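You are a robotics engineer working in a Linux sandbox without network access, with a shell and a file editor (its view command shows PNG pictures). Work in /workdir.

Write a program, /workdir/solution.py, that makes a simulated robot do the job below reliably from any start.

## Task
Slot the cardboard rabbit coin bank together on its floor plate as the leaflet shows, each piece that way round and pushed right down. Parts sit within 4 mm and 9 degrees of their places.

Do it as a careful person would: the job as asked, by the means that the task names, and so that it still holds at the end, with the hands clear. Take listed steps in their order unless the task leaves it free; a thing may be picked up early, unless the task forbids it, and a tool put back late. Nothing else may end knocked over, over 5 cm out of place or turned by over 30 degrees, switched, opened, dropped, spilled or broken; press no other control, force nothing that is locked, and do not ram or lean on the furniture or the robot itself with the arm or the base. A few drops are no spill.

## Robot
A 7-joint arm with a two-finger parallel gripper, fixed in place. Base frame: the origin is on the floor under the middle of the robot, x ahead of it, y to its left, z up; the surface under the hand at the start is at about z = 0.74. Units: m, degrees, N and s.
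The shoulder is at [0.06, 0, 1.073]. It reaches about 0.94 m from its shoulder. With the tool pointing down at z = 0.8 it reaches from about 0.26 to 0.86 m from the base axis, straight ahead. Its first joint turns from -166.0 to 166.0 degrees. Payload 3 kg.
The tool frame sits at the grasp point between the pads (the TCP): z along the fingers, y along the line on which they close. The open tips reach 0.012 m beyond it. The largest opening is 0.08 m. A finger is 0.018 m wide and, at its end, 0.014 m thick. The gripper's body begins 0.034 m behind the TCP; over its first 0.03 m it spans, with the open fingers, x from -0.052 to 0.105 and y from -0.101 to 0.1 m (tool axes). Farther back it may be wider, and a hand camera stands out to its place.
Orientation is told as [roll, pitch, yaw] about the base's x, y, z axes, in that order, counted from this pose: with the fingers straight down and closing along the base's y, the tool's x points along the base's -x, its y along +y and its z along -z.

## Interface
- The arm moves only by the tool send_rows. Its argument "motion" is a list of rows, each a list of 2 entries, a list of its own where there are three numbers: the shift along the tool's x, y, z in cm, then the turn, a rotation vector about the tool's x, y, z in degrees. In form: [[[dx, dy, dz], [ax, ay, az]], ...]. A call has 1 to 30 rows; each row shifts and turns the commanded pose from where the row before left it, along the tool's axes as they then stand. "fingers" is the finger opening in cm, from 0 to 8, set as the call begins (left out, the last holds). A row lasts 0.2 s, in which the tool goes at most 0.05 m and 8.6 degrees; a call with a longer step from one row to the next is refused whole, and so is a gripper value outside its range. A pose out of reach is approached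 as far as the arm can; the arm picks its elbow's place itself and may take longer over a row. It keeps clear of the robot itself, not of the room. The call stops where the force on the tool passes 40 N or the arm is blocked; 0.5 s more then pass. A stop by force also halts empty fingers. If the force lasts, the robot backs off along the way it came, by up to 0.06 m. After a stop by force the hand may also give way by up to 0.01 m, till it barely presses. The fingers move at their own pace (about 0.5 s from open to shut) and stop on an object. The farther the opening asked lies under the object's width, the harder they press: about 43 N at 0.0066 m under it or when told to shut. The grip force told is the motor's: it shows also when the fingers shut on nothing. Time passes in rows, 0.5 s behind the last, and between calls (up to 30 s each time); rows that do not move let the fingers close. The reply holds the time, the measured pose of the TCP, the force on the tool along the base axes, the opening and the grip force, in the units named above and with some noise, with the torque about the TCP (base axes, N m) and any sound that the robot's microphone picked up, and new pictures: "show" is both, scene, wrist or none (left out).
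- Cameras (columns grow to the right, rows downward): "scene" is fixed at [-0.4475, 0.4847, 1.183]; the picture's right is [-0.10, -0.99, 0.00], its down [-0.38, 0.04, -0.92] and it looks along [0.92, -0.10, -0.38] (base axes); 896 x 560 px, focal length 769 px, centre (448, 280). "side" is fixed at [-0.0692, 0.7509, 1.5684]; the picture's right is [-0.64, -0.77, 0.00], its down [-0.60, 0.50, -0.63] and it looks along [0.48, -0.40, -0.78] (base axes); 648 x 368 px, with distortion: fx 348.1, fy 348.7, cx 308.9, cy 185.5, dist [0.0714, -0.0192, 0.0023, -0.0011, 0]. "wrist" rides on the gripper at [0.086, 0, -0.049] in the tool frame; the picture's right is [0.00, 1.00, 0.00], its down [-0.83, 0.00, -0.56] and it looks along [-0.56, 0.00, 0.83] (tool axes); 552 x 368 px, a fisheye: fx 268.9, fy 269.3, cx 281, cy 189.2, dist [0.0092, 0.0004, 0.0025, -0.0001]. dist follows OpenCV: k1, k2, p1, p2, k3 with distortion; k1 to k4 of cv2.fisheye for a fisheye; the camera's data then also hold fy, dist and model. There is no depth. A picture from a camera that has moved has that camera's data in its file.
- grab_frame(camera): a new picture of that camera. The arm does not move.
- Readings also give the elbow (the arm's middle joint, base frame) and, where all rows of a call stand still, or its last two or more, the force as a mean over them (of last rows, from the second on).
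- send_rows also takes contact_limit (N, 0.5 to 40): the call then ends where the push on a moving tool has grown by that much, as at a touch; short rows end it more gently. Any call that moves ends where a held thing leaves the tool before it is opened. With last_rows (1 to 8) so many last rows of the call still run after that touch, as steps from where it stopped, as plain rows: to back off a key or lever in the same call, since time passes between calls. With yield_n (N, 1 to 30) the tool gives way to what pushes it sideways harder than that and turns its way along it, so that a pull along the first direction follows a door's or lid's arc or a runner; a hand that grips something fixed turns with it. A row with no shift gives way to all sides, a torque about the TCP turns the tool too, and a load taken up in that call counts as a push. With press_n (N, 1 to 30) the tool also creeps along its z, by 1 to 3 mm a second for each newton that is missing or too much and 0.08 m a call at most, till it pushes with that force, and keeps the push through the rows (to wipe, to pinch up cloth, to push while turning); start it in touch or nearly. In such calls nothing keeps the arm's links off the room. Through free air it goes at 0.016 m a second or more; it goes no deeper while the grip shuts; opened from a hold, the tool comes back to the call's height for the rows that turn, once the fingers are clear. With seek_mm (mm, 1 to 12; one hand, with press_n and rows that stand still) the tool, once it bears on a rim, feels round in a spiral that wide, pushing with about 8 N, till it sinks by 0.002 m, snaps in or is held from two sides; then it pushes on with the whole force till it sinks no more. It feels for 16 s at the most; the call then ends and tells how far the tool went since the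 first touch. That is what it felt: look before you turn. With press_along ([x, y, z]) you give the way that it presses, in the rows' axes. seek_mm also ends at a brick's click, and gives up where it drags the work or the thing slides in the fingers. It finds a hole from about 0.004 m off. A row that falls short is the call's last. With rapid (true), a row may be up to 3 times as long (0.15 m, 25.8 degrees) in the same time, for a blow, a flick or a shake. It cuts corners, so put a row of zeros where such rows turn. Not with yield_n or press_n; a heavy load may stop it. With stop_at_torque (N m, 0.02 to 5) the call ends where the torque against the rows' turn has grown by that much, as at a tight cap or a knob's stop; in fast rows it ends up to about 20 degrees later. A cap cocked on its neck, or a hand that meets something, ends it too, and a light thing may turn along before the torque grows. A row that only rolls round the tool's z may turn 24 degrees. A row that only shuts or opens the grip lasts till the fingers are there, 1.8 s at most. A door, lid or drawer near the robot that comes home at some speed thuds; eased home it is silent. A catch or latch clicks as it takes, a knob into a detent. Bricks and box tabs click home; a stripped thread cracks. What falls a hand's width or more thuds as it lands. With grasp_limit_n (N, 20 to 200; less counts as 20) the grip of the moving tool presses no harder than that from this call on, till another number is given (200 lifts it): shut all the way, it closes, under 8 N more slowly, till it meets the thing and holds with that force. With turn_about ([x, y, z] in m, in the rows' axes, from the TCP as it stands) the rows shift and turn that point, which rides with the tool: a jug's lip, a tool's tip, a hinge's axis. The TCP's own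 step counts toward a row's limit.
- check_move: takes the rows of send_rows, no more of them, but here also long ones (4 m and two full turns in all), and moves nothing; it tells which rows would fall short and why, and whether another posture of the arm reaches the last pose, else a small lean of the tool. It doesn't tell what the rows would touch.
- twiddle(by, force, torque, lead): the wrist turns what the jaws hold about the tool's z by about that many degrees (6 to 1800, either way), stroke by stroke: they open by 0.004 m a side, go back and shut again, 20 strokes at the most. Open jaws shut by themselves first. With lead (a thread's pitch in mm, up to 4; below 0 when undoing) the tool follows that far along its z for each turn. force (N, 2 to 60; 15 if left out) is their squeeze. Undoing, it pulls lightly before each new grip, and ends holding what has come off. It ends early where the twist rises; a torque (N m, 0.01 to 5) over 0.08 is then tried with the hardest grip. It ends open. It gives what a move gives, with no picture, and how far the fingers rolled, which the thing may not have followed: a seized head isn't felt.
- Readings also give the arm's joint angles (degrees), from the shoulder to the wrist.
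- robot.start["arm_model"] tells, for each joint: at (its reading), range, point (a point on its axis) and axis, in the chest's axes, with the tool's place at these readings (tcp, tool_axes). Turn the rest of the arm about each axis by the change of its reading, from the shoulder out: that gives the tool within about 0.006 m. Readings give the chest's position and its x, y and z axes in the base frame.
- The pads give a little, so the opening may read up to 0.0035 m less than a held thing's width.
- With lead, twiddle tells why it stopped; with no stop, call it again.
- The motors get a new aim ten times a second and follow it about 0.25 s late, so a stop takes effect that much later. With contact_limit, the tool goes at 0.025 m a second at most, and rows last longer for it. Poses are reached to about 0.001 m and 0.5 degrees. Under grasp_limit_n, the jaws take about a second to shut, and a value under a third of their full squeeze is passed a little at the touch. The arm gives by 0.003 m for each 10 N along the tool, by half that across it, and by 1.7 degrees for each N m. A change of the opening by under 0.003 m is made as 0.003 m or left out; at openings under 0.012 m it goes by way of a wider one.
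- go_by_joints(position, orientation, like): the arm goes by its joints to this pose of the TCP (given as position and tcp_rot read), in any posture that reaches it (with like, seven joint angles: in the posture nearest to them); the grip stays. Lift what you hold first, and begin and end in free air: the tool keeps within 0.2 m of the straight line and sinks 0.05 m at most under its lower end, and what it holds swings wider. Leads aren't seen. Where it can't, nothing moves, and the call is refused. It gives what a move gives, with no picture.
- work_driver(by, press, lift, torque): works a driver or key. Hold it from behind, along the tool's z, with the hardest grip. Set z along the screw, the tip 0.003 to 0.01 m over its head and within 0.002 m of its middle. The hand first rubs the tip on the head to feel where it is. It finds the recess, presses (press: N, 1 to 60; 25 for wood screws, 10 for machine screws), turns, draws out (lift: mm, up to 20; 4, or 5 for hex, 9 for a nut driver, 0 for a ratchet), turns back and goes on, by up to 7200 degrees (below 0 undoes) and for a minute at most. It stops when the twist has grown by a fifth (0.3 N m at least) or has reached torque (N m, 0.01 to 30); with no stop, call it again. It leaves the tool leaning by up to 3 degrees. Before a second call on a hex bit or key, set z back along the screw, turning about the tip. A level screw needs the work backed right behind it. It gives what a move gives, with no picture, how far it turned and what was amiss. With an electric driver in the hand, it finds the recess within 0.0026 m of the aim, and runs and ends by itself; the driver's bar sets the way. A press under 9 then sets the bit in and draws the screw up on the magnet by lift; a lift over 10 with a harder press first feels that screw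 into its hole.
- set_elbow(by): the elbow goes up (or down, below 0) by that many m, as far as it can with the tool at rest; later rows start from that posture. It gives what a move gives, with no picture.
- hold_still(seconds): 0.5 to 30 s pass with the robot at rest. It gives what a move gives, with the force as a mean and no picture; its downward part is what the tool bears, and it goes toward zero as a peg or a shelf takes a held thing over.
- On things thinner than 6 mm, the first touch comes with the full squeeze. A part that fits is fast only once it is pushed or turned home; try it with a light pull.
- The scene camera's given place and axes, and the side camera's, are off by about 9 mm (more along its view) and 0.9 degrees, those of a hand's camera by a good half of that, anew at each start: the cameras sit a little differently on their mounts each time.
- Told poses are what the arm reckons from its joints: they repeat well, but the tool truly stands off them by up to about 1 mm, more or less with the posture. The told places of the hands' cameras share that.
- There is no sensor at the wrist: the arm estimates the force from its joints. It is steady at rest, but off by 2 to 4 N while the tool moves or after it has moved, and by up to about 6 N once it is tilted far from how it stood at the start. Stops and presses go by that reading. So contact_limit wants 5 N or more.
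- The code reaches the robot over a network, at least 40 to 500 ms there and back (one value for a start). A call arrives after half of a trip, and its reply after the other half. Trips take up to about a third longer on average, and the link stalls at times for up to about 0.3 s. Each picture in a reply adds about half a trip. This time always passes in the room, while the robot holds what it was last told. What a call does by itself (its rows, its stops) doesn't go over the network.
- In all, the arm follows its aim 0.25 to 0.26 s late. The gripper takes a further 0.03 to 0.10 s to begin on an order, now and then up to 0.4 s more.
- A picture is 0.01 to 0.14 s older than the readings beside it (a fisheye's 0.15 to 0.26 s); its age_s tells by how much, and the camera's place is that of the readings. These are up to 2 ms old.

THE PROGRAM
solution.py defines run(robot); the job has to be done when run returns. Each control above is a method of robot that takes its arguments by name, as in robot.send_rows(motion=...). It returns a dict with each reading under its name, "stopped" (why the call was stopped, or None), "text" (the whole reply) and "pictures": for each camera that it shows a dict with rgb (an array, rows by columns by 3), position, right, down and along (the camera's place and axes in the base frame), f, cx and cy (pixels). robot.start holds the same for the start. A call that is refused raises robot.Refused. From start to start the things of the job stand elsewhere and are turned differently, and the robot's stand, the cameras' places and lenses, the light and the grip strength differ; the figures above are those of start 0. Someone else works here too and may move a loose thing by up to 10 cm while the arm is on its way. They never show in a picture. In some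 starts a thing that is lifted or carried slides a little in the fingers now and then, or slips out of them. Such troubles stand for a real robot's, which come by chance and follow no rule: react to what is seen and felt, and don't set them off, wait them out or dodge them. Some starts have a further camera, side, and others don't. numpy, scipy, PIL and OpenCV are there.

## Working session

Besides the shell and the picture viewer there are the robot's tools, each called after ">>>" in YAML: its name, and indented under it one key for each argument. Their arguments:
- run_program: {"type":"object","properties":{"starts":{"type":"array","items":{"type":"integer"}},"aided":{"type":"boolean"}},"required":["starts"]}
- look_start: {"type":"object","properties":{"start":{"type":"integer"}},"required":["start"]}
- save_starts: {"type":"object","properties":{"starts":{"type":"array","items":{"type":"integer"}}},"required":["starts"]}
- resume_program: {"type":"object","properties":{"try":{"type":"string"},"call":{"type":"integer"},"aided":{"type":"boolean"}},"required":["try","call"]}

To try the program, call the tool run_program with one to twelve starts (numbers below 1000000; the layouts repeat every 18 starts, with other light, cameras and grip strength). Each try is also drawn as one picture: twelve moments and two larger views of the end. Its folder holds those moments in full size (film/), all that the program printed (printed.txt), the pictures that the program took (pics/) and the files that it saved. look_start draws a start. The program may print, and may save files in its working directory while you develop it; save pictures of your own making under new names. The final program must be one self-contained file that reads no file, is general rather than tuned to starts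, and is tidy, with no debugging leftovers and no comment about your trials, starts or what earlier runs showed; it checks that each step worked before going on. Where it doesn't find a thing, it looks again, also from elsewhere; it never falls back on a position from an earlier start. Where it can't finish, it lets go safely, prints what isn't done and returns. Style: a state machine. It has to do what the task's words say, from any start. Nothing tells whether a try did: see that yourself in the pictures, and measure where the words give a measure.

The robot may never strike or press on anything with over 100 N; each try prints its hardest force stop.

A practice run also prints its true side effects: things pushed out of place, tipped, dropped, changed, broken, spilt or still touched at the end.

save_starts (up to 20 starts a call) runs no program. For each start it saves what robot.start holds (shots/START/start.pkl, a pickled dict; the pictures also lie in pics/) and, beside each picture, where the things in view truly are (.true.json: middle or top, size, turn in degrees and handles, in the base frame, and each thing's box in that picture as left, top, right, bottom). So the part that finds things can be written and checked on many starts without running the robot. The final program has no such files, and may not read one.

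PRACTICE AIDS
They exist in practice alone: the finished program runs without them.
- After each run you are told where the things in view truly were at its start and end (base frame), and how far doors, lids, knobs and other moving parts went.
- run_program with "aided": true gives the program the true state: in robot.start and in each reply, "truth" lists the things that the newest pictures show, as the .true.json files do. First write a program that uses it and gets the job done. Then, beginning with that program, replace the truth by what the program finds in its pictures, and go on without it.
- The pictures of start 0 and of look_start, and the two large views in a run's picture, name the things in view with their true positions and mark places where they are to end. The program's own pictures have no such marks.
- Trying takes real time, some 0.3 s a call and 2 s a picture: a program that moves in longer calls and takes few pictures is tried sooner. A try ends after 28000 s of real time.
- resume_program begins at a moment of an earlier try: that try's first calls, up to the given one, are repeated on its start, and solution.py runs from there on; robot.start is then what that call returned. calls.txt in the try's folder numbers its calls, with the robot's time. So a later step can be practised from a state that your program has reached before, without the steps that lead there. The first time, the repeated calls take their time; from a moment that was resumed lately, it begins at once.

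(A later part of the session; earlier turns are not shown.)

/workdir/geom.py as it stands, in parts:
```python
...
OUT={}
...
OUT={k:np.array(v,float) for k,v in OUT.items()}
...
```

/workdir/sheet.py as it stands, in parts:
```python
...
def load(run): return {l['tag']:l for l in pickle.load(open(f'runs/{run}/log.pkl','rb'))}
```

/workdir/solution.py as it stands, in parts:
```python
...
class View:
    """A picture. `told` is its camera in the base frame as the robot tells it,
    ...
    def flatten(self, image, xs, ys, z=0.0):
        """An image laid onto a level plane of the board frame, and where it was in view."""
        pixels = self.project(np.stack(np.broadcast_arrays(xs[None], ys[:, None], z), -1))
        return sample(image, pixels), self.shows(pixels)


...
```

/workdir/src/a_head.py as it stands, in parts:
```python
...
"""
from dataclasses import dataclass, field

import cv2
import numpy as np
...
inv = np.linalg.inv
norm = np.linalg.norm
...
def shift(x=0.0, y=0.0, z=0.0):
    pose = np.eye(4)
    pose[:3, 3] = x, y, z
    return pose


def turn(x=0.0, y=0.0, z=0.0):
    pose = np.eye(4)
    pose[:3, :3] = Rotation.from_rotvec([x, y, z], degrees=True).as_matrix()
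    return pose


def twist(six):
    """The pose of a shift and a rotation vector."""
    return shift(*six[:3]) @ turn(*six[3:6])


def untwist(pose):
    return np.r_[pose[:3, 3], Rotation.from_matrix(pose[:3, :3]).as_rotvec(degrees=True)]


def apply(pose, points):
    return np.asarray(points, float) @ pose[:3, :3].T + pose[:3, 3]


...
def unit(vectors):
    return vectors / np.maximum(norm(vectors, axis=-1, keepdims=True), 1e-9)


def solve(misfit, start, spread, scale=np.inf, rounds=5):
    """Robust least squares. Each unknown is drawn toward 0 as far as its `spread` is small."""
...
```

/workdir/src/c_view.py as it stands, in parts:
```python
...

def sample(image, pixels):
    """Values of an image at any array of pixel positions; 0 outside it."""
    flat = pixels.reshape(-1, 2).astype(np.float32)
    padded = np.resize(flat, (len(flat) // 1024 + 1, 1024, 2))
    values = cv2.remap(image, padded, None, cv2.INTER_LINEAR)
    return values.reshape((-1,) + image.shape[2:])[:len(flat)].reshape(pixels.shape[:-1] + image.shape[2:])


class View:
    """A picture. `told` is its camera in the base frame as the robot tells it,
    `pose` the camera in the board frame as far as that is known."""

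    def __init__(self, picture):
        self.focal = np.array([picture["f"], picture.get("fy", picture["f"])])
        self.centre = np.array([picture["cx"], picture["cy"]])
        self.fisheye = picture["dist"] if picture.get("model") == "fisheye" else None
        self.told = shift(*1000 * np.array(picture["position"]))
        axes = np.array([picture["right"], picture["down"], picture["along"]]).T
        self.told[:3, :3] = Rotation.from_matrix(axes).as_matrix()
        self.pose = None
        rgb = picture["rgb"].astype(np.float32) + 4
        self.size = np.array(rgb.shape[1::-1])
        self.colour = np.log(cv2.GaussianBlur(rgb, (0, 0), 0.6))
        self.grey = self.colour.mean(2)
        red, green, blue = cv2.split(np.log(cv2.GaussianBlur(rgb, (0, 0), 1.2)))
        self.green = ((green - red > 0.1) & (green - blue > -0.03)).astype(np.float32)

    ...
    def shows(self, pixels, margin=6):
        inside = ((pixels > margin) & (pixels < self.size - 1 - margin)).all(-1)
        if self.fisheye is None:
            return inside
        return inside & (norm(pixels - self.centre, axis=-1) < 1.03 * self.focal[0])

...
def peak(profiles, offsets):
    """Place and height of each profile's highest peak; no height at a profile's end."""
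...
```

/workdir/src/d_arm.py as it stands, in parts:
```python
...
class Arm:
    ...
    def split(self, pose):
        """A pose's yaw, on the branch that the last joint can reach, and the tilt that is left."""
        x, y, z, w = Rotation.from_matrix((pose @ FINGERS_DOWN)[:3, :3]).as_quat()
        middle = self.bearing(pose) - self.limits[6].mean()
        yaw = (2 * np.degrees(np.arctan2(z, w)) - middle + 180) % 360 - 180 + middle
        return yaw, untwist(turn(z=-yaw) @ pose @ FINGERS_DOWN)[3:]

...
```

View /workdir/v/a.png

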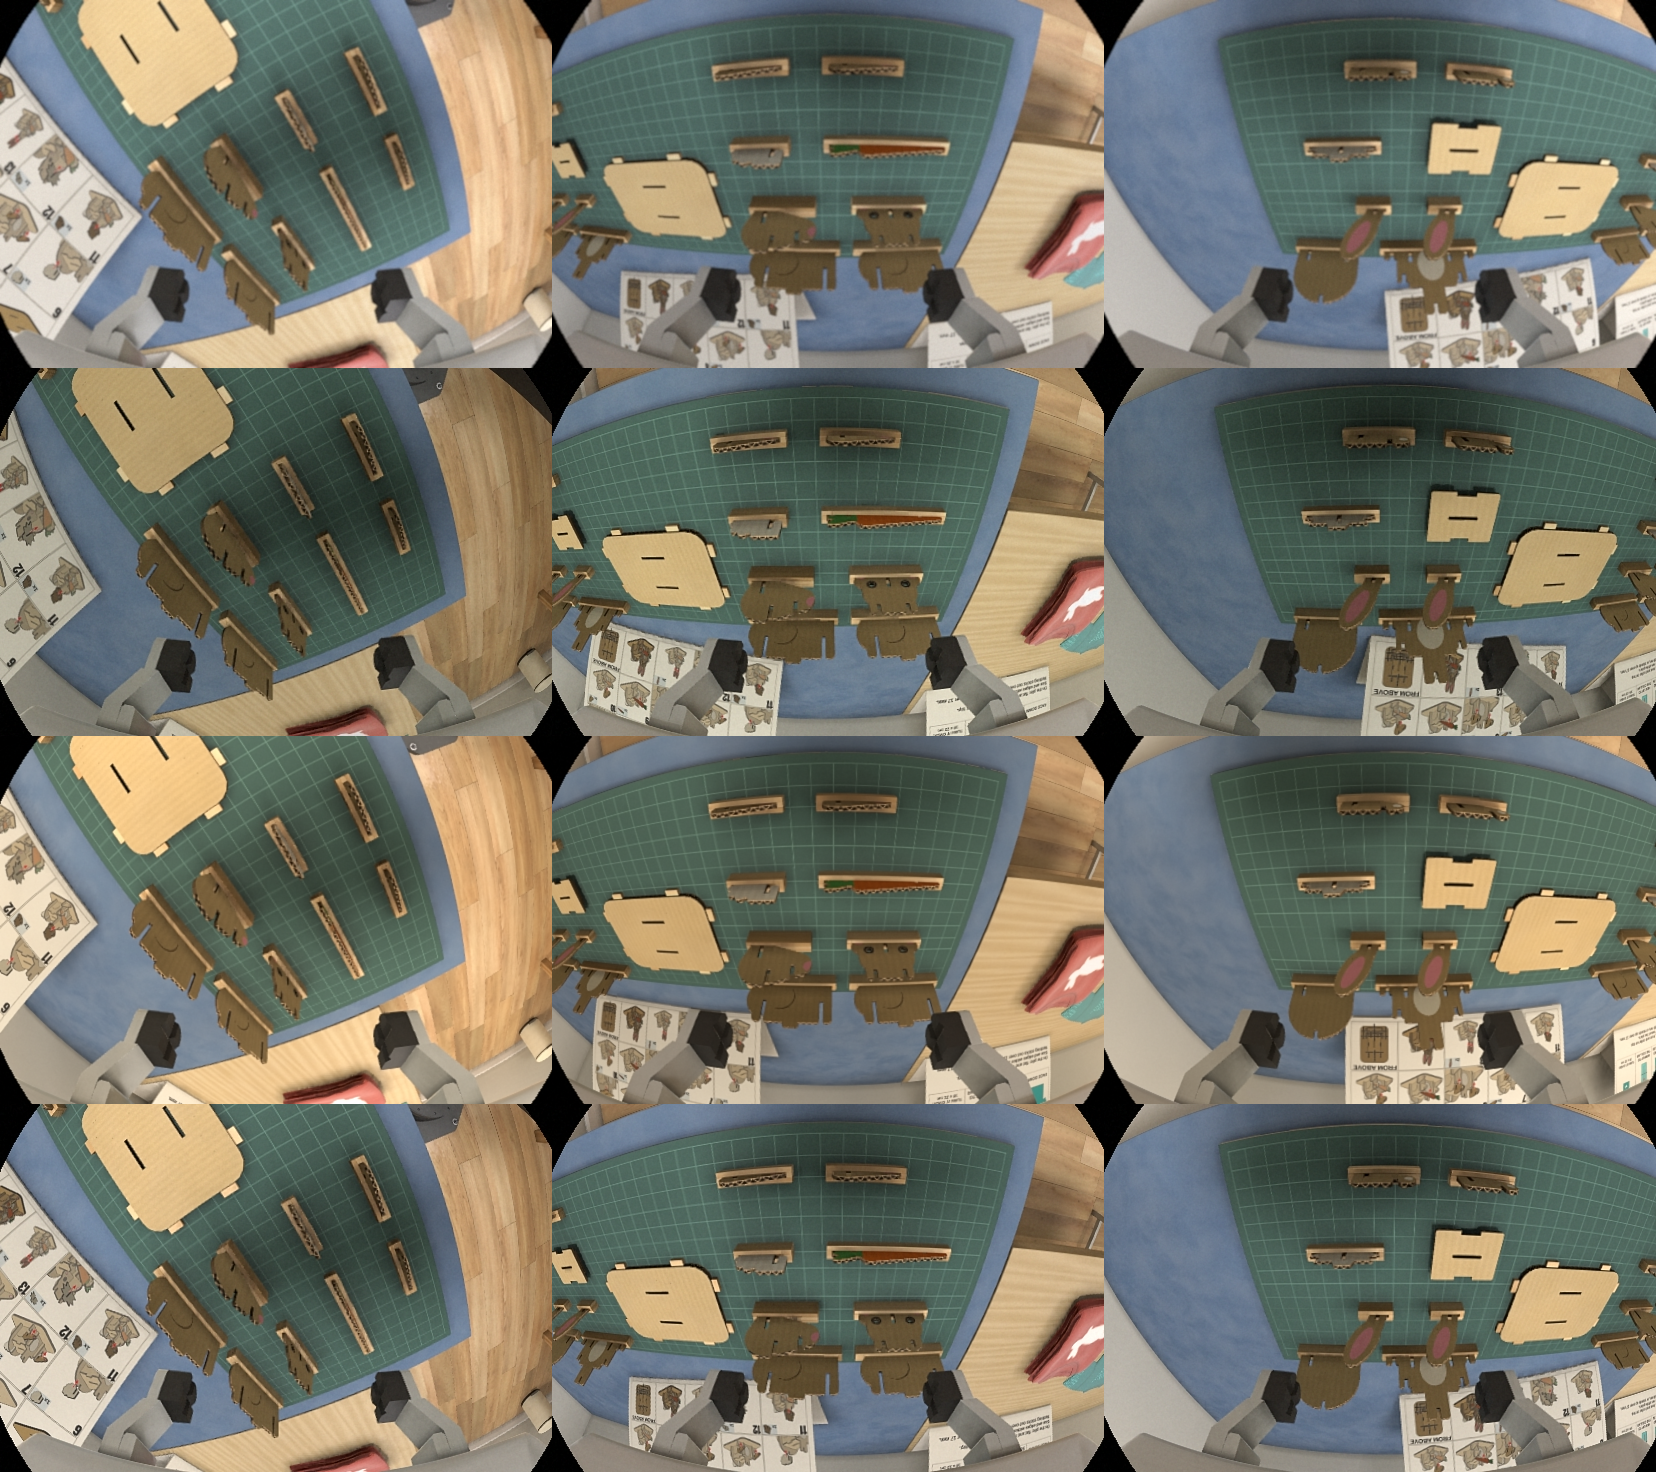

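```bash
cd /workdir && python - <<'EOF'
from geom import OUT
import numpy as np,cv2
for k,o in OUT.items():
    print(k,len(o),'area',round(cv2.contourArea(o.astype(np.float32),True)))
    print(' '.join('%g,%g'%tuple(p) for p in o))
EOF
cat faces.py lib.py | head -80
python - <<'EOF'
import sys; sys.path.insert(0,'/workdir')
from solution import *
import pickle
L=pickle.load(open('/workdir/runs/006_start6/log.pkl','rb'))
d={l['tag']:l for l in L}
def flat(tag,xs,ys,z):
    v=View(d[tag]['pic']); v.pose=d[tag]['pose']; return v.flatten(d[tag]['pic']['rgb'],xs,ys,z)[0]
a=flat('cal2',np.arange(-100,100,.25),np.arange(-80,80,.25),8.)
L=pickle.load(open('/workdir/runs/005_start0/log.pkl','rb')); d={l['tag']:l for l in L}
b=flat('4 above',np.arange(115,215,.125),np.arange(-120,-40,.125),14.)
c=flat('5 hover',np.arange(-50,50,.125),np.arange(-40,40,.125),78.)
e=flat('0 hover',np.arange(-100,100,.25),np.arange(-80,80,.25),8.)
im=np.vstack([np.hstack([a,b]),np.hstack([e,c])]).copy()
cv2.imwrite('/workdir/v/a.png',im[:,:,::-1])
EOF
```

```text
flank 48 area 7375
-47,0 -20,0 -20,-5 -17.5,-7.5 17.5,-7.5 20,-5 20,0 45,0 48.3,0.5 51,2 56.5,7.5 60.5,14 63,21 64,29 62.9,37 60.3,44 56.3,50.3 52.6,54 52,55.5 52,59 51,62.5 48.8,65 45.5,66 42,66 40.2,63 40.2,33 35.8,33 35.8,63 34,66 10,66 10,70.5 8,73 -8,73 -10,70.5 -10,66 -34,66 -35.8,63 -35.8,33 -40.2,33 -40.2,63 -42,66 -45,66 -48.5,65 -51,62.5 -52,59 -52,5 -51.3,2.5 -49.5,0.7
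muzzle 56 area 3595
-2.2,0 2.2,0 2.2,-21.6 4,-24.6 12,-24.6 12,-20.1 13.4,-19.8 14.2,-19.1 18.7,-3.9 20.7,3.1 21.9,11.6 21.5,16.6 20.5,22.1 18.7,25.6 15.9,29.3 12.4,32.1 9.2,34.1 4.9,36.4 -0.1,37.8 -5.1,38.1 -10,37.1 -11.8,34.1 -11.8,16.8 -16.2,16.8 -16.2,32.4 -17.9,35.1 -24.1,33.3 -34.1,29.3 -35.9,28.4 -37.8,25.8 -37.8,9.9 -42.2,9.9 -42.2,22.6 -43.8,25.4 -48.1,24 -52.6,21.8 -55.9,18.8 -58.3,15.1 -59.5,11.1 -59.8,7.1 -59.3,3.6 -57.9,-0.1 -55.6,-3.4 -52.1,-6.1 -48.1,-8 -31.1,-13.9 -19.6,-18.8 -15.1,-19.1 -13.8,-19.4 -12.9,-21.4 -12.9,-35.9 -12.4,-37.6 -11.3,-38.7 -9.6,-39 -4,-39 -2.2,-35.9
face 62 area 3894
2.2,0 2.2,-26.4 4,-29.4 8.2,-29.3 16.2,-28.3 23.2,-26.4 30.2,-23.9 35.2,-20.7 38.2,-16.7 39.6,-13.2 39.9,-10.7 39.2,-7.2 37.7,-4.7 34.2,-1.7 32.2,-0.2 31.7,1.3 31.7,6.3 31.2,11.3 30.2,14.8 28.2,18.8 25.9,22.8 25.9,32.3 25.2,34.8 23.7,36.7 21.7,37.6 20,37.8 18.2,34.8 18.2,25.7 13.8,25.7 13.8,34.8 12,37.8 -12,37.8 -13.8,34.8 -13.8,25.7 -18.2,25.7 -18.2,34.8 -20,37.8 -21.7,37.6 -23.7,36.7 -25.2,34.8 -25.9,32.3 -25.9,22.8 -28.2,18.8 -30.2,14.8 -31.2,11.3 -31.7,6.3 -31.7,1.3 -32.2,-0.2 -34.2,-1.7 -37.7,-4.7 -39.2,-7.2 -39.9,-10.7 -39.6,-13.2 -38.2,-16.7 -35.2,-20.7 -30.2,-23.9 -23.2,-26.4 -16.2,-28.3 -8.2,-29.3 -4,-29.4 -2.2,-26.4 -2.2,0
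tail 47 area 1625
-2.2,0 2.2,0 2.2,-19.8 4,-23 7.1,-22.9 8.4,-23.6 9.2,-26.1 11.1,-28.5 13.9,-29.7 16.1,-29.7 18.7,-28.5 21.1,-30.3 24.9,-31.5 27.7,-30.8 29.7,-28.8 30.6,-26.1 33.9,-26.3 36.9,-25.1 38.9,-22.5 39.4,-19.8 38.7,-16.8 41.1,-15.1 42.7,-11.3 41.4,-7.1 38.7,-4.9 39.4,-2.3 38.9,0.9 36.9,3.5 33.9,4.7 30.6,4.4 29.6,7.2 27.4,9.2 24.9,9.7 22.1,9.1 19.4,7.5 15.2,7.5 14.6,9.2 13.6,11.2 11.7,12 -8.1,12 -10.1,11.2 -11,9.2 -11,-11.5 -10.1,-13.6 -8.1,-14.5 -4,-14.5 -2.2,-11.5
paw 30 area 1431
-2.2,0 2.2,0 2.2,-19 4,-22 7,-21.9 9.3,-20.9 10.6,-19.2 11,-17.2 11,10.3 10.3,12.8 8.8,14.3 6.5,15 -20,15.6 -21.8,12.6 -21.8,2.8 -26.2,2.8 -26.2,12.6 -28,15.7 -30.5,15.8 -34.5,14.8 -37.7,12.6 -40,9 -41,4.8 -40.8,0.8 -39.5,-2.7 -37,-5.7 -9.5,-21.3 -7,-21.9 -4,-22 -2.2,-19
foot 25 area 1171
-2.2,0 2.2,0 2.2,-11 4,-14 10.2,-14 12.5,-6.7 13.9,-0.2 13.7,3.8 12.2,7.3 9.5,10.5 6.2,12.5 2,13.8 -2,13.8 -7,12.3 -13.5,10 -41,0.1 -44,-1.9 -45.8,-4.7 -45.7,-7.7 -43.8,-10.5 -40.5,-12.5 -36,-13.6 -31,-14 -4,-14 -2.2,-11
carrot 55 area 2147
-39.2,0.3 -34.8,0.3 -34.8,-2.7 -33,-5.7 21.1,-10.5 24.6,-10 27.1,-8.5 28.9,-6.5 32.9,-6.5 34.7,-3.5 34.7,-0.2 39.2,-0.2 39.2,-4 41,-7 43.6,-8.2 48.1,-9.6 53.6,-10.5 56.3,-10.2 57.7,-8.8 57.3,-7 55.1,-5 52.6,-3.5 52.3,-2.5 53.1,-1.6 57.1,-0.2 58.7,1.8 57.1,3.9 53.1,5.3 52.3,6.3 52.8,7.3 55.4,8.8 57.5,11 57.9,12.7 56.6,14 53.6,14.5 48.1,13.5 41.1,11.2 35.1,9.2 31.6,9.1 30.1,10 28.6,13.3 26.6,15.5 24.4,16.8 21.1,17.2 4.6,14.8 -57.9,5.8 -60.4,4.3 -61.4,1.5 -60.4,-1.3 -57.9,-2.8 -46.9,-3.9 -46,-4.5 -45.9,-5.6 -41,-5.7 -39.2,-2.7
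chest 76 area 7711
0,0 23,0 24.8,3 24.8,33 29.2,33 29.2,3 31,0 59,0 62,1.5 63,4 63,24 62,26.5 59,28 56,28 54.2,25 54.2,14 49.8,14 49.8,25 48,28 46,28 46,60 44.5,63 41,64 39.2,61 39.2,51 34.8,51 34.8,61 33,64 31,64 31,68 27,72 14,72 14,106 12.5,109 10,110 4,110 2.2,107 2.2,95 0,95 -2.2,95 -2.2,107 -4,110 -10,110 -12.5,109 -14,106 -14,72 -27,72 -31,68 -31,64 -33,64 -34.8,61 -34.8,51 -39.2,51 -39.2,61 -41,64 -44.5,63 -46,60 -46,28 -48,28 -49.8,25 -49.8,14 -54.2,14 -54.2,25 -56,28 -59,28 -62,26.5 -63,24 -63,4 -62,1.5 -59,0 -31,0 -29.2,3 -29.2,33 -24.8,33 -24.8,3 -23,0
rump 40 area 7147
0,0 23,0 24.8,3 24.8,33 29.2,33 29.2,3 31,0 39,0 42,1.5 43,4 43,52 42,63 39.3,71.5 35.3,79 29.5,85.7 22.5,90.7 14.5,94 4,96 2.2,93 2.2,85.3 0,85.3 -2.2,85.3 -2.2,93 -4,96 -14.5,94 -22.5,90.7 -29.5,85.7 -35.3,79 -39.3,71.5 -42,63 -43,52 -43,4 -42,1.5 -39,0 -31,0 -29.2,3 -29.2,33 -24.8,33 -24.8,3 -23,0
whisker 24 area 1267
0,0 2.2,0 2.2,-15 4,-18 12,-18 29,-20 23,-12 36,-8 23,-3 29,4 10,3 8,12 0,12 -8,12 -10,3 -29,4 -23,-3 -36,-8 -23,-12 -29,-20 -12,-18 -4,-18 -2.2,-15 -2.2,0
ear 32 area 2000
-2.2,0 2.2,0 2.2,-19 4,-22 7.1,-22 9,-21.4 10,-19.4 10,4.4 13.8,11.2 17.2,20.6 19.4,30.6 20.2,40.6 19.9,49.4 18.8,56.2 17.2,61.2 14.9,65.6 12.1,68.1 9.1,69 5.9,68.1 2.5,65.6 -0.9,61.2 -3.8,55.6 -6.9,48.1 -9.4,38.8 -10.5,29.4 -10.6,21.9 -10,10.6 -10,-19.1 -9.1,-21.2 -7.1,-22 -4,-22 -2.2,-19
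from gridfit import *
out=pickle.load(open('fit003.pkl','rb'))
P={o[0]['tag']:o[1] for o in out}
for p in P.values(): p['position']=p['position']-np.array([0,0.005,0])
X=np.array([1.,0,0]);Y=np.array([0,1.,0])
def ruled(im,res,cx,cy,step=10):
    im=np.ascontiguousarray(im); h,w=im.shape[:2]; ov=im.copy()
    for x in range(-200,201,step):
        c=int(round(w/2-.5+(x-cx)/res))
        if 0<=c<w: cv2.line(ov,(c,0),(c,h),(0,255,255),1); cv2.putText(im,str(x),(c+2,h-4),0,0.4,(255,255,0),1);cv2.putText(ov,str(x),(c+2,h-4),0,0.4,(255,255,0),1)
        r=int(round(h/2-.5-(x-cy)/res))
        if 0<=r<h: cv2.line(ov,(0,r),(w,r),(0,255,255),1); cv2.putText(im,str(x),(2,r-2),0,0.4,(255,255,0),1);cv2.putText(ov,str(x),(2,r-2),0,0.4,(255,255,0),1)
    return cv2.addWeighted(im,0.7,ov,0.3,0)
if __name__=='__main__':
    ims=[]
    for t,z in [('plate 45',0.010),('plate -45',0.010),('plate 135',0.010),('plate near',0.010)]:
        ims.append(ruled(bright(rect(P[t],np.array([0,0,z]),X,Y,0.2,0.16,0.00022)),0.22,0,0))
    save('v/a.png',np.vstack([np.hstack(ims[:2]),np.hstack(ims[2:])]))
import numpy as np, cv2, json, pickle
from scipy.spatial.transform import Rotation as Rot
np.set_printoptions(precision=4,suppress=True,linewidth=200)
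U=np.array([1,-1,0])/2**.5; V=np.array([1,1,0])/2**.5; Z=np.array([0,0,1.])
def ray(p,px):
    px=np.atleast_2d(np.array(px,float))
    x=(px[:,0]-p['cx'])/p['f']; y=(px[:,1]-p['cy'])/p.get('fy',p['f'])
    if p.get('model')=='fisheye':
        td=np.hypot(x,y); t=td.copy(); k=p['dist']
        for _ in range(6): t=td/(1+k[0]*t**2+k[1]*t**4+k[2]*t**6+k[3]*t**8)
        s=np.sin(t)/np.maximum(td,1e-9); d=np.c_[x*s,y*s,np.cos(t)]
    else:
        d=np.c_[x,y,np.ones(len(x))]; d/=np.linalg.norm(d,axis=1)[:,None]
    return d@np.array([p['right'],p['down'],p['along']])
def tri(obs):
    A=np.zeros((3,3));b=np.zeros(3)
    for p,px in obs:
        d=ray(p,px)[0]; M=np.eye(3)-np.outer(d,d); A+=M; b+=M@np.array(p['position'])
    return np.linalg.solve(A,b)
def proj(p,P):
    P=np.asarray(P,float); sh=P.shape[:-1]
    c=(P.reshape(-1,3)-np.array(p['position']))@np.array([p['right'],p['down'],p['along']]).T
    if p.get('model')=='fisheye':
        r=np.hypot(c[:,0],c[:,1]); t=np.arctan2(r,c[:,2]); k=p['dist']
        s=t*(1+k[0]*t**2+k[1]*t**4+k[2]*t**6+k[3]*t**8)/np.maximum(r,1e-12)
        x=c[:,0]*s;y=c[:,1]*s
    else: x=c[:,0]/c[:,2];y=c[:,1]/c[:,2]
    return np.c_[p['cx']+p['f']*x,p['cy']+p.get('fy',p['f'])*y].reshape(sh+(2,))
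def rect(p,o,ex,ey,w,h,res,interp=cv2.INTER_CUBIC):
    a=(np.arange(int(round(w/res)))+.5)*res-w/2; b=(np.arange(int(round(h/res)))+.5)*res-h/2
    P=o+a[None,:,None]*ex-b[:,None,None]*ey
    m=proj(p,P).astype(np.float32)
    return cv2.remap(p['rgb'],m[...,0],m[...,1],interp)
def save(n,im): cv2.imwrite(n,np.ascontiguousarray(im[:,:,::-1]))
def bright(im,g=0.7):
    x=im.astype(np.float32); x/=np.percentile(x,99.5); return (np.clip(x,0,1)**g*255).astype(np.uint8)
```

View /workdir/v/a.png

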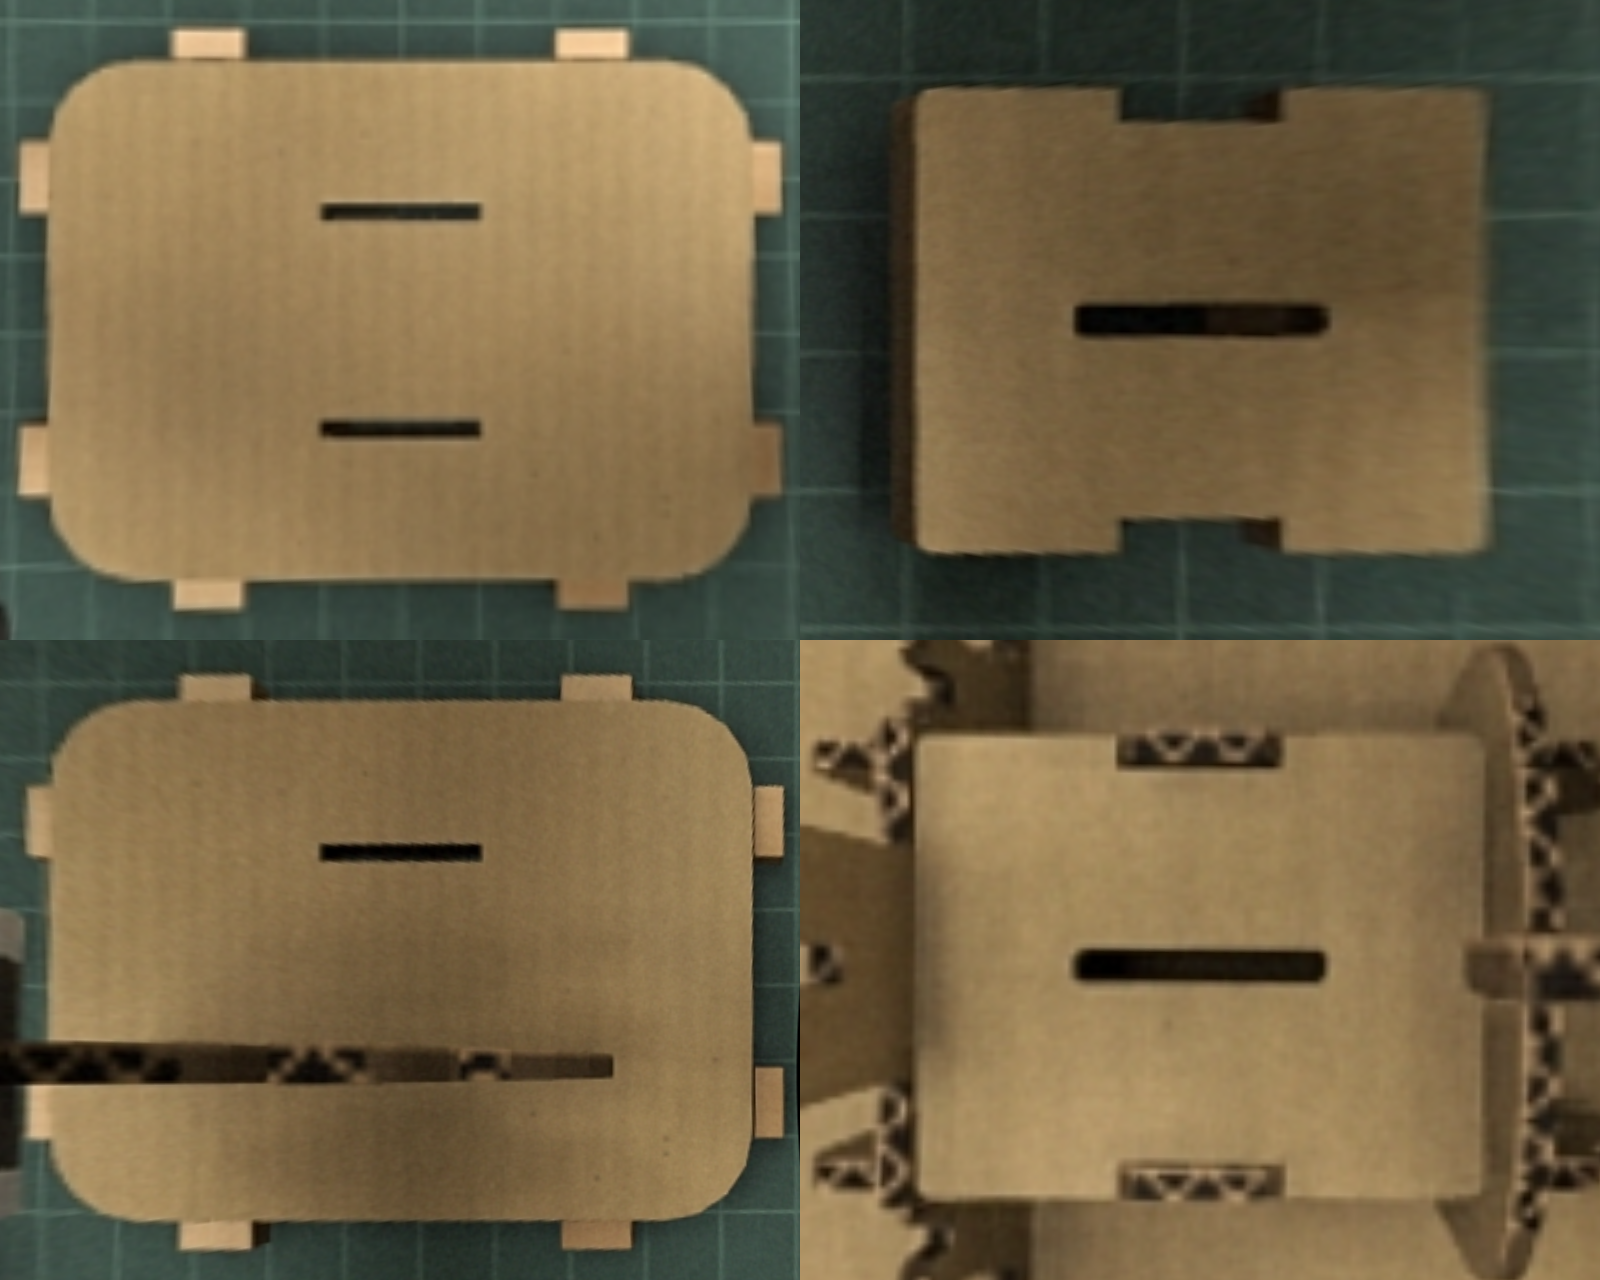

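```bash
cd /workdir && cat > src/b_parts.py <<'EOF'

# ---------------------------------------------------------------- the kit

CARD = 4.0
PLATE_HALF = (88, 65)
PLATE_TOP = 8.0
RASTER, RASTER_REACH = 0.5, 130


def by_faces(x, z, lean=0, heading=0):
    """A grip across the card. The heading tells on which side the hand's camera is."""
    return shift(x, 0, z) @ turn(y=lean) @ turn(z=heading) @ turn(x=180)


class Kind:
    """A shape of the kit. `span` is the width between the fingers, `entry` the
    height over its seat from which a piece may touch others on its way down."""

    def __init__(self, name, outline, mirrored=False, grips=(), span=CARD, entry=0.0):
        self.name, self.grips, self.span, self.entry = name, grips, span, entry
        corners = np.array([pair.split(",") for pair in outline.split()], float)
        self.corners = np.vstack([corners, corners[::-1] * (-1, 1)]) if mirrored else corners
        self.mirrored = mirrored
        self.raster = np.zeros((int(2 * RASTER_REACH / RASTER),) * 2, np.uint8)
        cv2.fillPoly(self.raster, [np.int32(16 * (self.corners + RASTER_REACH) / RASTER)], 1, shift=4)
        points, tangents = [], []
        for a, b in zip(self.corners, np.roll(self.corners, -1, 0)):
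            count = round(norm(b - a) / 2)
            points += [a + (b - a) * (k + 0.5) / count for k in range(count)]
            tangents += [unit(b - a)] * count
        self.rim = np.insert(points, 1, 0, axis=1)
        self.along = np.insert(tangents, 1, 0, axis=1)
        self.outward = np.cross((0, 1, 0), self.along)

    def covers(self, points):
        """Whether points of the piece's plane lie within its outline."""
        cells = np.clip(np.rint((points[..., ::2] + RASTER_REACH) / RASTER), 0, len(self.raster) - 1).astype(int)
        return self.raster[cells[..., 1], cells[..., 0]] > 0


PLATE = Kind("floor plate", "64,-65 73,-63.2 81,-58 86.2,-50 88,-41 88,41 86.2,50 81,58 73,63.2 64,65", True)
FLANK = Kind(
    "flank",
    """-47,0 -20,0 -20,-5 -17.5,-7.5 17.5,-7.5 20,-5 20,0 45,0 48.3,0.5 51,2 56.5,7.5 60.5,14 63,21 64,29
    62.9,37 60.3,44 56.3,50.3 52.6,54 52,55.5 52,59 51,62.5 48.8,65 45.5,66 42,66 40.2,63 40.2,33 35.8,33
    35.8,63 34,66 10,66 10,70.5 8,73 -8,73 -10,70.5 -10,66 -34,66 -35.8,63 -35.8,33 -40.2,33 -40.2,63
    -42,66 -45,66 -48.5,65 -51,62.5 -52,59 -52,5 -51.3,2.5 -49.5,0.7""",
    grips=[by_faces(0, 68), by_faces(10, 64, 20), by_faces(22, 64, 40)], entry=7.5)
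CHEST = Kind(
    "chest",
    """23,0 24.8,3 24.8,33 29.2,33 29.2,3 31,0 59,0 62,1.5 63,4 63,24 62,26.5 59,28 56,28 54.2,25 54.2,14
    49.8,14 49.8,25 48,28 46,28 46,60 44.5,63 41,64 39.2,61 39.2,51 34.8,51 34.8,61 33,64 31,64 31,68 27,72
    14,72 14,106 12.5,109 10,110 4,110 2.2,107 2.2,95""",
    True, [by_faces(0, 104)], entry=66)
RUMP = Kind(
    "rump",
    """23,0 24.8,3 24.8,33 29.2,33 29.2,3 31,0 39,0 42,1.5 43,4 43,52 42,63 39.3,71.5 35.3,79 29.5,85.7
    22.5,90.7 14.5,94 4,96 2.2,93 2.2,85.3""",
    True, [by_faces(0, 92), by_faces(0, 92, -20), by_faces(-10, 90, -40)], entry=66)
BACK = Kind(
    "back",
    "10.2,-24.8 10.2,-29 34,-29 35.5,-27.5 35.5,27.5 34,29 10.2,29 10.2,24.8",
    True, [turn(x=90) @ shift(-22, 0, 10.5) @ turn(z=180) @ turn(x=180)], span=58, entry=7)
TAIL = Kind(
    "tail",
    """-2.2,0 2.2,0 2.2,-19.8 4,-23 7.1,-22.9 8.4,-23.6 9.2,-26.1 11.1,-28.5 13.9,-29.7 16.1,-29.7 18.7,-28.5
    21.1,-30.3 24.9,-31.5 27.7,-30.8 29.7,-28.8 30.6,-26.1 33.9,-26.3 36.9,-25.1 38.9,-22.5 39.4,-19.8
    38.7,-16.8 41.1,-15.1 42.7,-11.3 41.4,-7.1 38.7,-4.9 39.4,-2.3 38.9,0.9 36.9,3.5 33.9,4.7 30.6,4.4
    29.6,7.2 27.4,9.2 24.9,9.7 22.1,9.1 19.4,7.5 15.2,7.5 14.6,9.2 13.6,11.2 11.7,12 -8.1,12 -10.1,11.2
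    -11,9.2 -11,-11.5 -10.1,-13.6 -8.1,-14.5 -4,-14.5 -2.2,-11.5""",
    grips=[by_faces(26, 10, 30, 180)], entry=34)
FOOT = Kind(
    "foot",
    """-2.2,0 2.2,0 2.2,-11 4,-14 10.2,-14 12.5,-6.7 13.9,-0.2 13.7,3.8 12.2,7.3 9.5,10.5 6.2,12.5 2,13.8
    -2,13.8 -7,12.3 -13.5,10 -41,0.1 -44,-1.9 -45.8,-4.7 -45.7,-7.7 -43.8,-10.5 -40.5,-12.5 -36,-13.6
    -31,-14 -4,-14 -2.2,-11""",
    grips=[by_faces(-21, 11, -30)], entry=28)
PAW = Kind(
    "paw",
    """-2.2,0 2.2,0 2.2,-19 4,-22 7,-21.9 9.3,-20.9 10.6,-19.2 11,-17.2 11,10.3 10.3,12.8 8.8,14.3 6.5,15
    -20,15.6 -21.8,12.6 -21.8,2.8 -26.2,2.8 -26.2,12.6 -28,15.7 -30.5,15.8 -34.5,14.8 -37.7,12.6 -40,9
    -41,4.8 -40.8,0.8 -39.5,-2.7 -37,-5.7 -9.5,-21.3 -7,-21.9 -4,-22 -2.2,-19""",
    grips=[by_faces(-30, 10)], entry=35)
CARROT = Kind(
    "carrot",
    """-39.2,0 -34.8,0 -34.8,-2.7 -33,-5.7 21.1,-10.5 24.6,-10 27.1,-8.5 28.9,-6.5 32.9,-6.5 34.8,-3.5 34.8,0
    39.2,0 39.2,-4 41,-7 43.6,-8.2 48.1,-9.6 53.6,-10.5 56.3,-10.2 57.7,-8.8 57.3,-7 55.1,-5 52.6,-3.5
    52.3,-2.5 53.1,-1.6 57.1,-0.2 58.7,1.8 57.1,3.9 53.1,5.3 52.3,6.3 52.8,7.3 55.4,8.8 57.5,11 57.9,12.7
    56.6,14 53.6,14.5 48.1,13.5 41.1,11.2 35.1,9.2 31.6,9.1 30.1,10 28.6,13.3 26.6,15.5 24.4,16.8 21.1,17.2
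    4.6,14.8 -57.9,5.8 -60.4,4.3 -61.4,1.5 -60.4,-1.3 -57.9,-2.8 -46.9,-3.9 -46,-4.5 -45.9,-5.6 -41,-5.7
    -39.2,-2.7""",
    grips=[by_faces(22, 21, 20, 180)], entry=20)
MUZZLE = Kind(
    "muzzle",
    """-2.2,0 2.2,0 2.2,-21.6 4,-24.6 12,-24.6 12,-20.1 13.4,-19.8 14.2,-19.1 18.7,-3.9 20.7,3.1 21.9,11.6
    21.5,16.6 20.5,22.1 18.7,25.6 15.9,29.3 12.4,32.1 9.2,34.1 4.9,36.4 -0.1,37.8 -5.1,38.1 -10,37.1
    -11.8,34.1 -11.8,16.8 -16.2,16.8 -16.2,32.4 -17.9,35.1 -24.1,33.3 -34.1,29.3 -35.9,28.4 -37.8,25.8
    -37.8,9.9 -42.2,9.9 -42.2,22.6 -43.8,25.4 -48.1,24 -52.6,21.8 -55.9,18.8 -58.3,15.1 -59.5,11.1 -59.8,7.1
    -59.3,3.6 -57.9,-0.1 -55.6,-3.4 -52.1,-6.1 -48.1,-8 -31.1,-13.9 -19.6,-18.8 -15.1,-19.1 -13.8,-19.4
    -12.9,-21.4 -12.9,-35.9 -12.4,-37.6 -11.3,-38.7 -9.6,-39 -4,-39 -2.2,-35.9""",
    grips=[by_faces(0, 35)], entry=54)
FACE = Kind(
    "face",
    """2.2,0 2.2,-26.4 4,-29.4 8.2,-29.3 16.2,-28.3 23.2,-26.4 30.2,-23.9 35.2,-20.7 38.2,-16.7 39.6,-13.2
    39.9,-10.7 39.2,-7.2 37.7,-4.7 34.2,-1.7 32.2,-0.2 31.7,1.3 31.7,6.3 31.2,11.3 30.2,14.8 28.2,18.8
    25.9,22.8 25.9,32.3 25.2,34.8 23.7,36.7 21.7,37.6 20,37.8 18.2,34.8 18.2,25.7 13.8,25.7 13.8,34.8 12,37.8""",
    True, [by_faces(0, 38)], entry=50)
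WHISKERS = Kind(
    "whiskers",
    "2.2,0 2.2,-15 4,-18 12,-18 29,-20 23,-12 36,-8 23,-3 29,4 10,3 8,12",
    True, [shift(0, 0, 9) @ turn(z=-90) @ turn(x=180)], span=58, entry=37)
EAR = Kind(
    "ear",
    """-2.2,0 2.2,0 2.2,-19 4,-22 7.1,-22 9,-21.4 10,-19.4 10,4.4 13.8,11.2 17.2,20.6 19.4,30.6 20.2,40.6
    19.9,49.4 18.8,56.2 17.2,61.2 14.9,65.6 12.1,68.1 9.1,69 5.9,68.1 2.5,65.6 -0.9,61.2 -3.8,55.6 -6.9,48.1
    -9.4,38.8 -10.5,29.4 -10.6,21.9 -10,10.6 -10,-19.1 -9.1,-21.2 -7.1,-22 -4,-22 -2.2,-19""",
    grips=[by_faces(7, 58)], entry=34)

FLAT = turn(x=-90)


@dataclass(eq=False)
class Piece:
    """`seat` is where it belongs over the plate's top; it slots into the pieces named in `into`."""
    name: str
    kind: Kind
    seat: np.ndarray
    into: tuple = ()
    pose: np.ndarray = None
    seated: bool = False


def leaflet():
    """The pieces in the order of the leaflet's steps."""
    flanks = ("far flank", "near flank")
    return [
        Piece("far flank", FLANK, shift(0, 27, 0), ("floor plate",)),
        Piece("near flank", FLANK, shift(0, -27, 0), ("floor plate",)),
        Piece("chest", CHEST, shift(-38, 0, 0) @ turn(z=-90), flanks),
        Piece("rump", RUMP, shift(38, 0, 0) @ turn(z=-90), flanks),
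        Piece("back", BACK, shift(0, 0, 68) @ turn(z=180) @ FLAT, flanks),
        Piece("tail", TAIL, shift(38, 0, 85.3), ("rump",)),
        Piece("far foot", FOOT, shift(-38, 52, 14), ("chest",)),
        Piece("near foot", FOOT, shift(-38, -52, 14), ("chest",)),
        Piece("far paw", PAW, shift(-38, 37, 51), ("chest",)),
        Piece("near paw", PAW, shift(-38, -37, 51), ("chest",)),
        Piece("carrot", CARROT, shift(-62, 0, 53.8) @ turn(z=90), ("far paw", "near paw")),
        Piece("muzzle", MUZZLE, shift(-38, 0, 95), ("chest",)),
        Piece("face", FACE, shift(-52, 0, 111.8) @ turn(z=-90), ("muzzle",)),
        Piece("whiskers", WHISKERS, shift(-78, 0, 104.9) @ turn(z=-90), ("muzzle",)),
        Piece("far ear", EAR, shift(-52, 16, 137.5), ("face",)),
        Piece("near ear", EAR, shift(-52, -16, 137.5), ("face",)),
    ]

EOF
cat > src/e_fit.py <<'EOF'


# ---------------------------------------------------------------- outlines in pictures

def hidden(points, eye, bodies):
    """Which points are hidden from the eye by bodies, given as (kind, pose)."""
    out = np.zeros(len(points), bool)
    for kind, pose in bodies:
        origin, rays = apply(inv(pose), eye), (points - eye) @ pose[:3, :3]
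        for face in (-CARD / 2, CARD / 2):
            part = (face - origin[1]) / np.where(abs(rays[:, 1]) < 1e-6, 1e-6, rays[:, 1])
            out |= (part > 0) & (part < 1) & kind.covers(origin + rays * part[:, None])
    return out


def silhouette(view, kind, pose, others, floor):
    """The points of a piece's outline that a view shows against what lies behind:
    in the piece's frame, as pixels, and the pixels' tangents and outward normals."""
    eye = apply(inv(pose), view.pose[:3, 3])
    wall_shown = ((eye - kind.rim) * kind.outward).sum(1) > 0
    rows = []
    for side in (-1, 1):
        edge = wall_shown != (side * eye[1] > CARD / 2)
        points = kind.rim[edge] + (0, side * CARD / 2, 0)
        rows.append(np.stack([points, points + kind.along[edge], points + 0.7 * (kind.outward[edge] + (0, side, 0))]))
    points, ahead, beside = np.concatenate(rows, 1)
    placed = apply(pose, points)
    pixels = view.project(placed)
    tangent = view.project(apply(pose, ahead)) - pixels
    normal = unit(tangent[:, ::-1] * (-1, 1))
    normal *= np.sign(((view.project(apply(pose, beside)) - pixels) * normal).sum(1))[:, None]
    keep = view.shows(pixels) & ~view.behind_fingers(pixels) & (placed[:, 2] > floor)
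    keep &= norm(tangent, axis=1) * norm(placed - view.pose[:3, 3], axis=1) > 0.3 * view.focal[0]
    keep &= ~hidden(apply(pose, beside), view.pose[:3, 3], [(kind, pose), *others])
    return points[keep], pixels[keep], tangent[keep], normal[keep]


def find_edges(view, pixels, tangent, normal, reach):
    """How far along each normal the clearest edge lies, and how clear it is."""
    offsets = np.arange(-reach - 1.5, reach + 1.51, 0.5)
    across = pixels[:, None] + normal[:, None] * offsets[:, None]
    colours = np.mean([sample(view.rgb, across + k * tangent[:, None]) for k in (-1, 0, 1)], 0)
    inner, outer = colours[:, :-4], colours[:, 4:]
    contrast = norm(outer - inner, axis=2) / (norm(colours, axis=2).mean(1, keepdims=True) + 10)
    cooling = warmth(inner) - warmth(outer)
    return peak(np.sqrt(contrast * np.maximum(cooling, 0) + 0.05 * contrast ** 2), offsets[2:-2])


def fit_outline(views, kind, guess, spread, others=(), floor=-np.inf, reaches=(4, 3, 2, 1.5)):
    """The pose near the guess at which a piece's outline lies on edges in the
    views, and the share of the outline that then does."""
    six = np.zeros(6)
    for reach in reaches:
        found, tried = [], 0
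        for view in views:
            points, pixels, tangent, normal = silhouette(view, kind, guess @ twist(six), others, floor)
            if len(points):
                offset, clear = find_edges(view, pixels, tangent, normal, reach)
                seen = clear > CLEAR_EDGE
                found.append((view, points[seen], (pixels + normal * offset[:, None])[seen], normal[seen]))
                tried += len(points)
        if tried < 12:
            return guess, 0.0

        def misfit(six):
            pose = guess @ twist(six)
            return np.concatenate([((view.project(apply(pose, points)) - pixels) * normal).sum(1)
                                   for view, points, pixels, normal in found])

        six = solve(misfit, six, spread, reach / 3, rounds=3)
    return guess @ twist(six), (abs(misfit(six)) < 0.8).sum() / tried


CLEAR_EDGE = 0.04
EOF
python - <<'EOF'
import re
s=open('/workdir/src/c_view.py').read()
s=s.replace('''class View:
    """A picture. `told` is its camera in the base frame as the robot tells it,
    `pose` the camera in the board frame as far as that is known."""

    def __init__(self, picture):
''','''def warmth(rgb):
    """Above about -0.1 on card and wood, below that on the green board and the blue table."""
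    return np.log((rgb[..., 0] + 6) / (rgb[..., 1] + 6))


class View:
    """A picture. `told` is its camera in the base frame as the robot tells it,
    `pose` the camera in the board frame as far as that is known."""

    def __init__(self, picture, tool=None, opening=0.0):
''')
s=s.replace('''        self.colour = np.log(cv2.GaussianBlur(rgb, (0, 0), 0.6))
        self.grey = self.colour.mean(2)
''','''        self.rgb = cv2.GaussianBlur(rgb, (0, 0), 0.6)
        self.grey = np.log(self.rgb).mean(2)
''')
s=s.replace('''astype(np.float32)

    def project''','''astype(np.float32)
        self.fingers = np.zeros_like(self.green)
        if tool is not None:
            for box in FINGER:
                for side in (-1, 1):
                    corners = (np.array(list(product(*box))) + (0, opening / 2, 0)) * (1, side, 1)
                    pixels = self.project(apply(tool, corners), self.told)
                    cv2.fillConvexPoly(self.fingers, cv2.convexHull(np.int32(pixels)), 1)

    def behind_fingers(self, pixels):
        return sample(self.fingers, pixels) > 0

    def project''')
s=s.replace('''def sample(''','''FINGER = [((-10, 10), (-1, 17), (-9, 14)), ((-11, 12), (5, 27), (-24, -5)), ((-12, 12), (10, 32), (-40, -20))]


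def sample(''',1)
open('/workdir/src/c_view.py','w').write(s)
s=open('/workdir/src/a_head.py').read().replace('from dataclasses import dataclass, field\n','from dataclasses import dataclass\nfrom itertools import product\n')
open('/workdir/src/a_head.py','w').write(s)
EOF
cat > dev.py <<'EOF'
import pickle,glob,os
for f in sorted(glob.glob('/workdir/src/[a-w]_*.py')): exec(compile(open(f).read(),f,'exec'))
np.set_printoptions(precision=2,suppress=True,linewidth=200)
def load(run): return {l['tag']:l for l in pickle.load(open(f'/workdir/runs/{run}/log.pkl','rb'))}
def mkview(l,opening=None):
    v=View(l['pic'],l['tool'],l.get('opening',opening)); v.pose=l['pose']; v.raw=l['pic']['rgb']; return v
def draw(v,bodies,others=(),floor=-1e9,z=4,half=70,label='',centre=None):
    c=v.project(apply(bodies[0][1],bodies[0][0].rim.mean(0))) if centre is None else np.array(centre)
    M=np.array([[z,0,z*(half-c[0])],[0,z,z*(half-c[1])]]); im=cv2.warpAffine(v.raw,M,(2*half*z,)*2,flags=cv2.INTER_CUBIC)
    im=(255*(im/255.)**0.7).astype(np.uint8)
    for kind,pose in bodies:
        p,px,t,n=silhouette(v,kind,pose,[o for o in others if o[1] is not pose],floor)
        if not len(p): continue
        off,cl=find_edges(v,px,t,n,1.5)
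        for q,o,k in zip(px,off,cl): cv2.circle(im,tuple(np.int32((q-c+half)*z*16)),20,(0,255,0) if k>CLEAR_EDGE and abs(o)<0.8 else (255,0,0),-1,cv2.LINE_AA,4)
    cv2.putText(im,label,(5,18),0,0.55,(255,255,0),1); return im
def sheet(ims,name,cols=4):
    ims=list(ims)
    while len(ims)%cols: ims.append(ims[0]*0)
    cv2.imwrite('/workdir/v/'+name,np.vstack([np.hstack(ims[i:i+cols]) for i in range(0,len(ims),cols)])[:,:,::-1])
SRC=[(-180,80,16),(-325,80,16),(185,80,16),(325,80,16),(165,-80,10),(-160,-80,16),(-160,-160,10),(-260,-160,10),(160,-160,10),(250,-160,10),(-290,-80,10),(-175,0,20),(-300,0,16),(290,-80,10),(185,0,16),(270,0,16)]
KIT=leaflet()
def rest(i):
    k=KIT[i].kind; u,v,h=SRC[i]
    if k is BACK: return shift(u,v,12)@turn(x=-90)
    if k is EAR: return shift(u-11.7,v,25)@turn(y=14.7)
    o=k.corners; return shift(u-(o[:,0].min()+o[:,0].max())/2,v,2-o[:,1].min())
EOF
cat > t_fit.py <<'EOF'
from dev import *
for p in KIT: 
    k=p.kind; assert not k.covers(k.rim+1.0*k.outward).mean()>0.1,k.name
L=load('005_start0'); ims=[]
for i,p in enumerate(KIT):
    op=70 if p.kind.span>10 else 15
    a,b=mkview(L['%d look'%i],8.5 if i else 80),mkview(L['%d above'%i],op)
    others=[(q.kind,rest(j)) for j,q in enumerate(KIT) if j>i]; floor=SRC[i][2]+3 if i!=4 else 0
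    g=rest(i)@twist([1.5,-1,.5,1,-1.5,1]); out=[]
    for vs in ([a],[a,b]):
        P,q=fit_outline(vs,p.kind,g,(3,3,3,3,3,3),others,floor); out+=[untwist(inv(rest(i))@P),round(q,2)]
    print(p.name,*out)
    ims+=[draw(v,[(p.kind,P)],others,floor,z=3,half=68,label=p.name) for v in (a,b)]
sheet(ims[:16],'a.png');sheet(ims[16:],'b.png')
EOF
time python t_fit.py
```

```text
far flank [-0.06 -0.03  0.    0.33  0.01  0.02] 0.92 [-0.7  -0.24  1.25  1.14  1.22  1.29] 0.52
near flank [ 0.   -0.09 -0.2   0.24 -0.07  0.09] 0.94 [ 0.05  0.55 -0.49  0.61 -0.18 -0.06] 0.8
chest [ 0.2  -0.22  0.16  0.2  -0.1  -0.04] 0.87 [-0.07  0.82  2.04  2.14  0.03 -0.82] 0.62
rump [ 0.24 -1.22 -1.62 -1.44 -0.08 -0.12] 0.88 [-0.02  1.25  0.36  1.68  0.1  -0.98] 0.69
back [ 0.1  -2.34 -0.56 -1.85 -0.05 -0.14] 0.99 [ 0.46 -1.62 -0.25  0.25 -0.63  2.73] 0.79
tail [-0.1  -0.39  0.41  0.78 -0.24 -0.06] 0.58 [-0.09  0.21 -0.53  0.76 -0.01  0.53] 0.49
far foot [-0.12 -0.33  0.6   0.98 -0.76 -1.08] 0.57 [-0.17  0.04  0.11 -0.95 -0.78 -0.18] 0.66
near foot [ 0.11 -0.17  0.69  1.93 -0.03 -1.71] 0.53 [-0.18 -0.06  0.57  0.04  1.06  1.55] 0.51
far paw [ 0.16 -0.21 -0.37  2.57 -1.08 -0.22] 0.84 [ 0.16 -1.28  1.41  4.98 -1.18 -1.04] 0.62
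near paw [ 0.16 -0.14  0.14  1.35 -0.84  0.45] 0.76 [ 0.11 -1.33  1.22  4.   -0.94 -0.95] 0.62
carrot [ 0.36 -2.81 -0.25  2.83 -0.97  2.4 ] 0.47 [ 1.86 -0.01 -4.64  4.02 -5.34  0.58] 0.58
muzzle [-0.24 -0.66 -0.18  0.44 -0.33 -0.39] 0.79 [-0.2   0.09 -0.86  0.58 -0.55  0.01] 0.84
face [-0.16 -0.92  1.28  1.21 -0.16  0.08] 0.88 [-0.16 -0.05  0.02  0.22 -0.16 -0.09] 0.83
whiskers [ 0.36  0.35  0.49  2.8  -1.79  1.98] 0.48 [ 0.15 -0.41  0.22  1.7   0.13  0.36] 0.59
far ear [ 0.74 -0.94  1.57 -0.55 -0.09 -0.1 ] 0.86 [ 1.05  0.09  0.68  0.88 -0.55 -1.07] 0.69
near ear [ 1.14 -0.49  1.48  1.38 -1.05  0.12] 0.88 [ 1.2  -0.1   0.05 -0.07 -0.24 -0.23] 0.87
real	0m1.494s
user	0m1.467s
sys	0m0.190s
```

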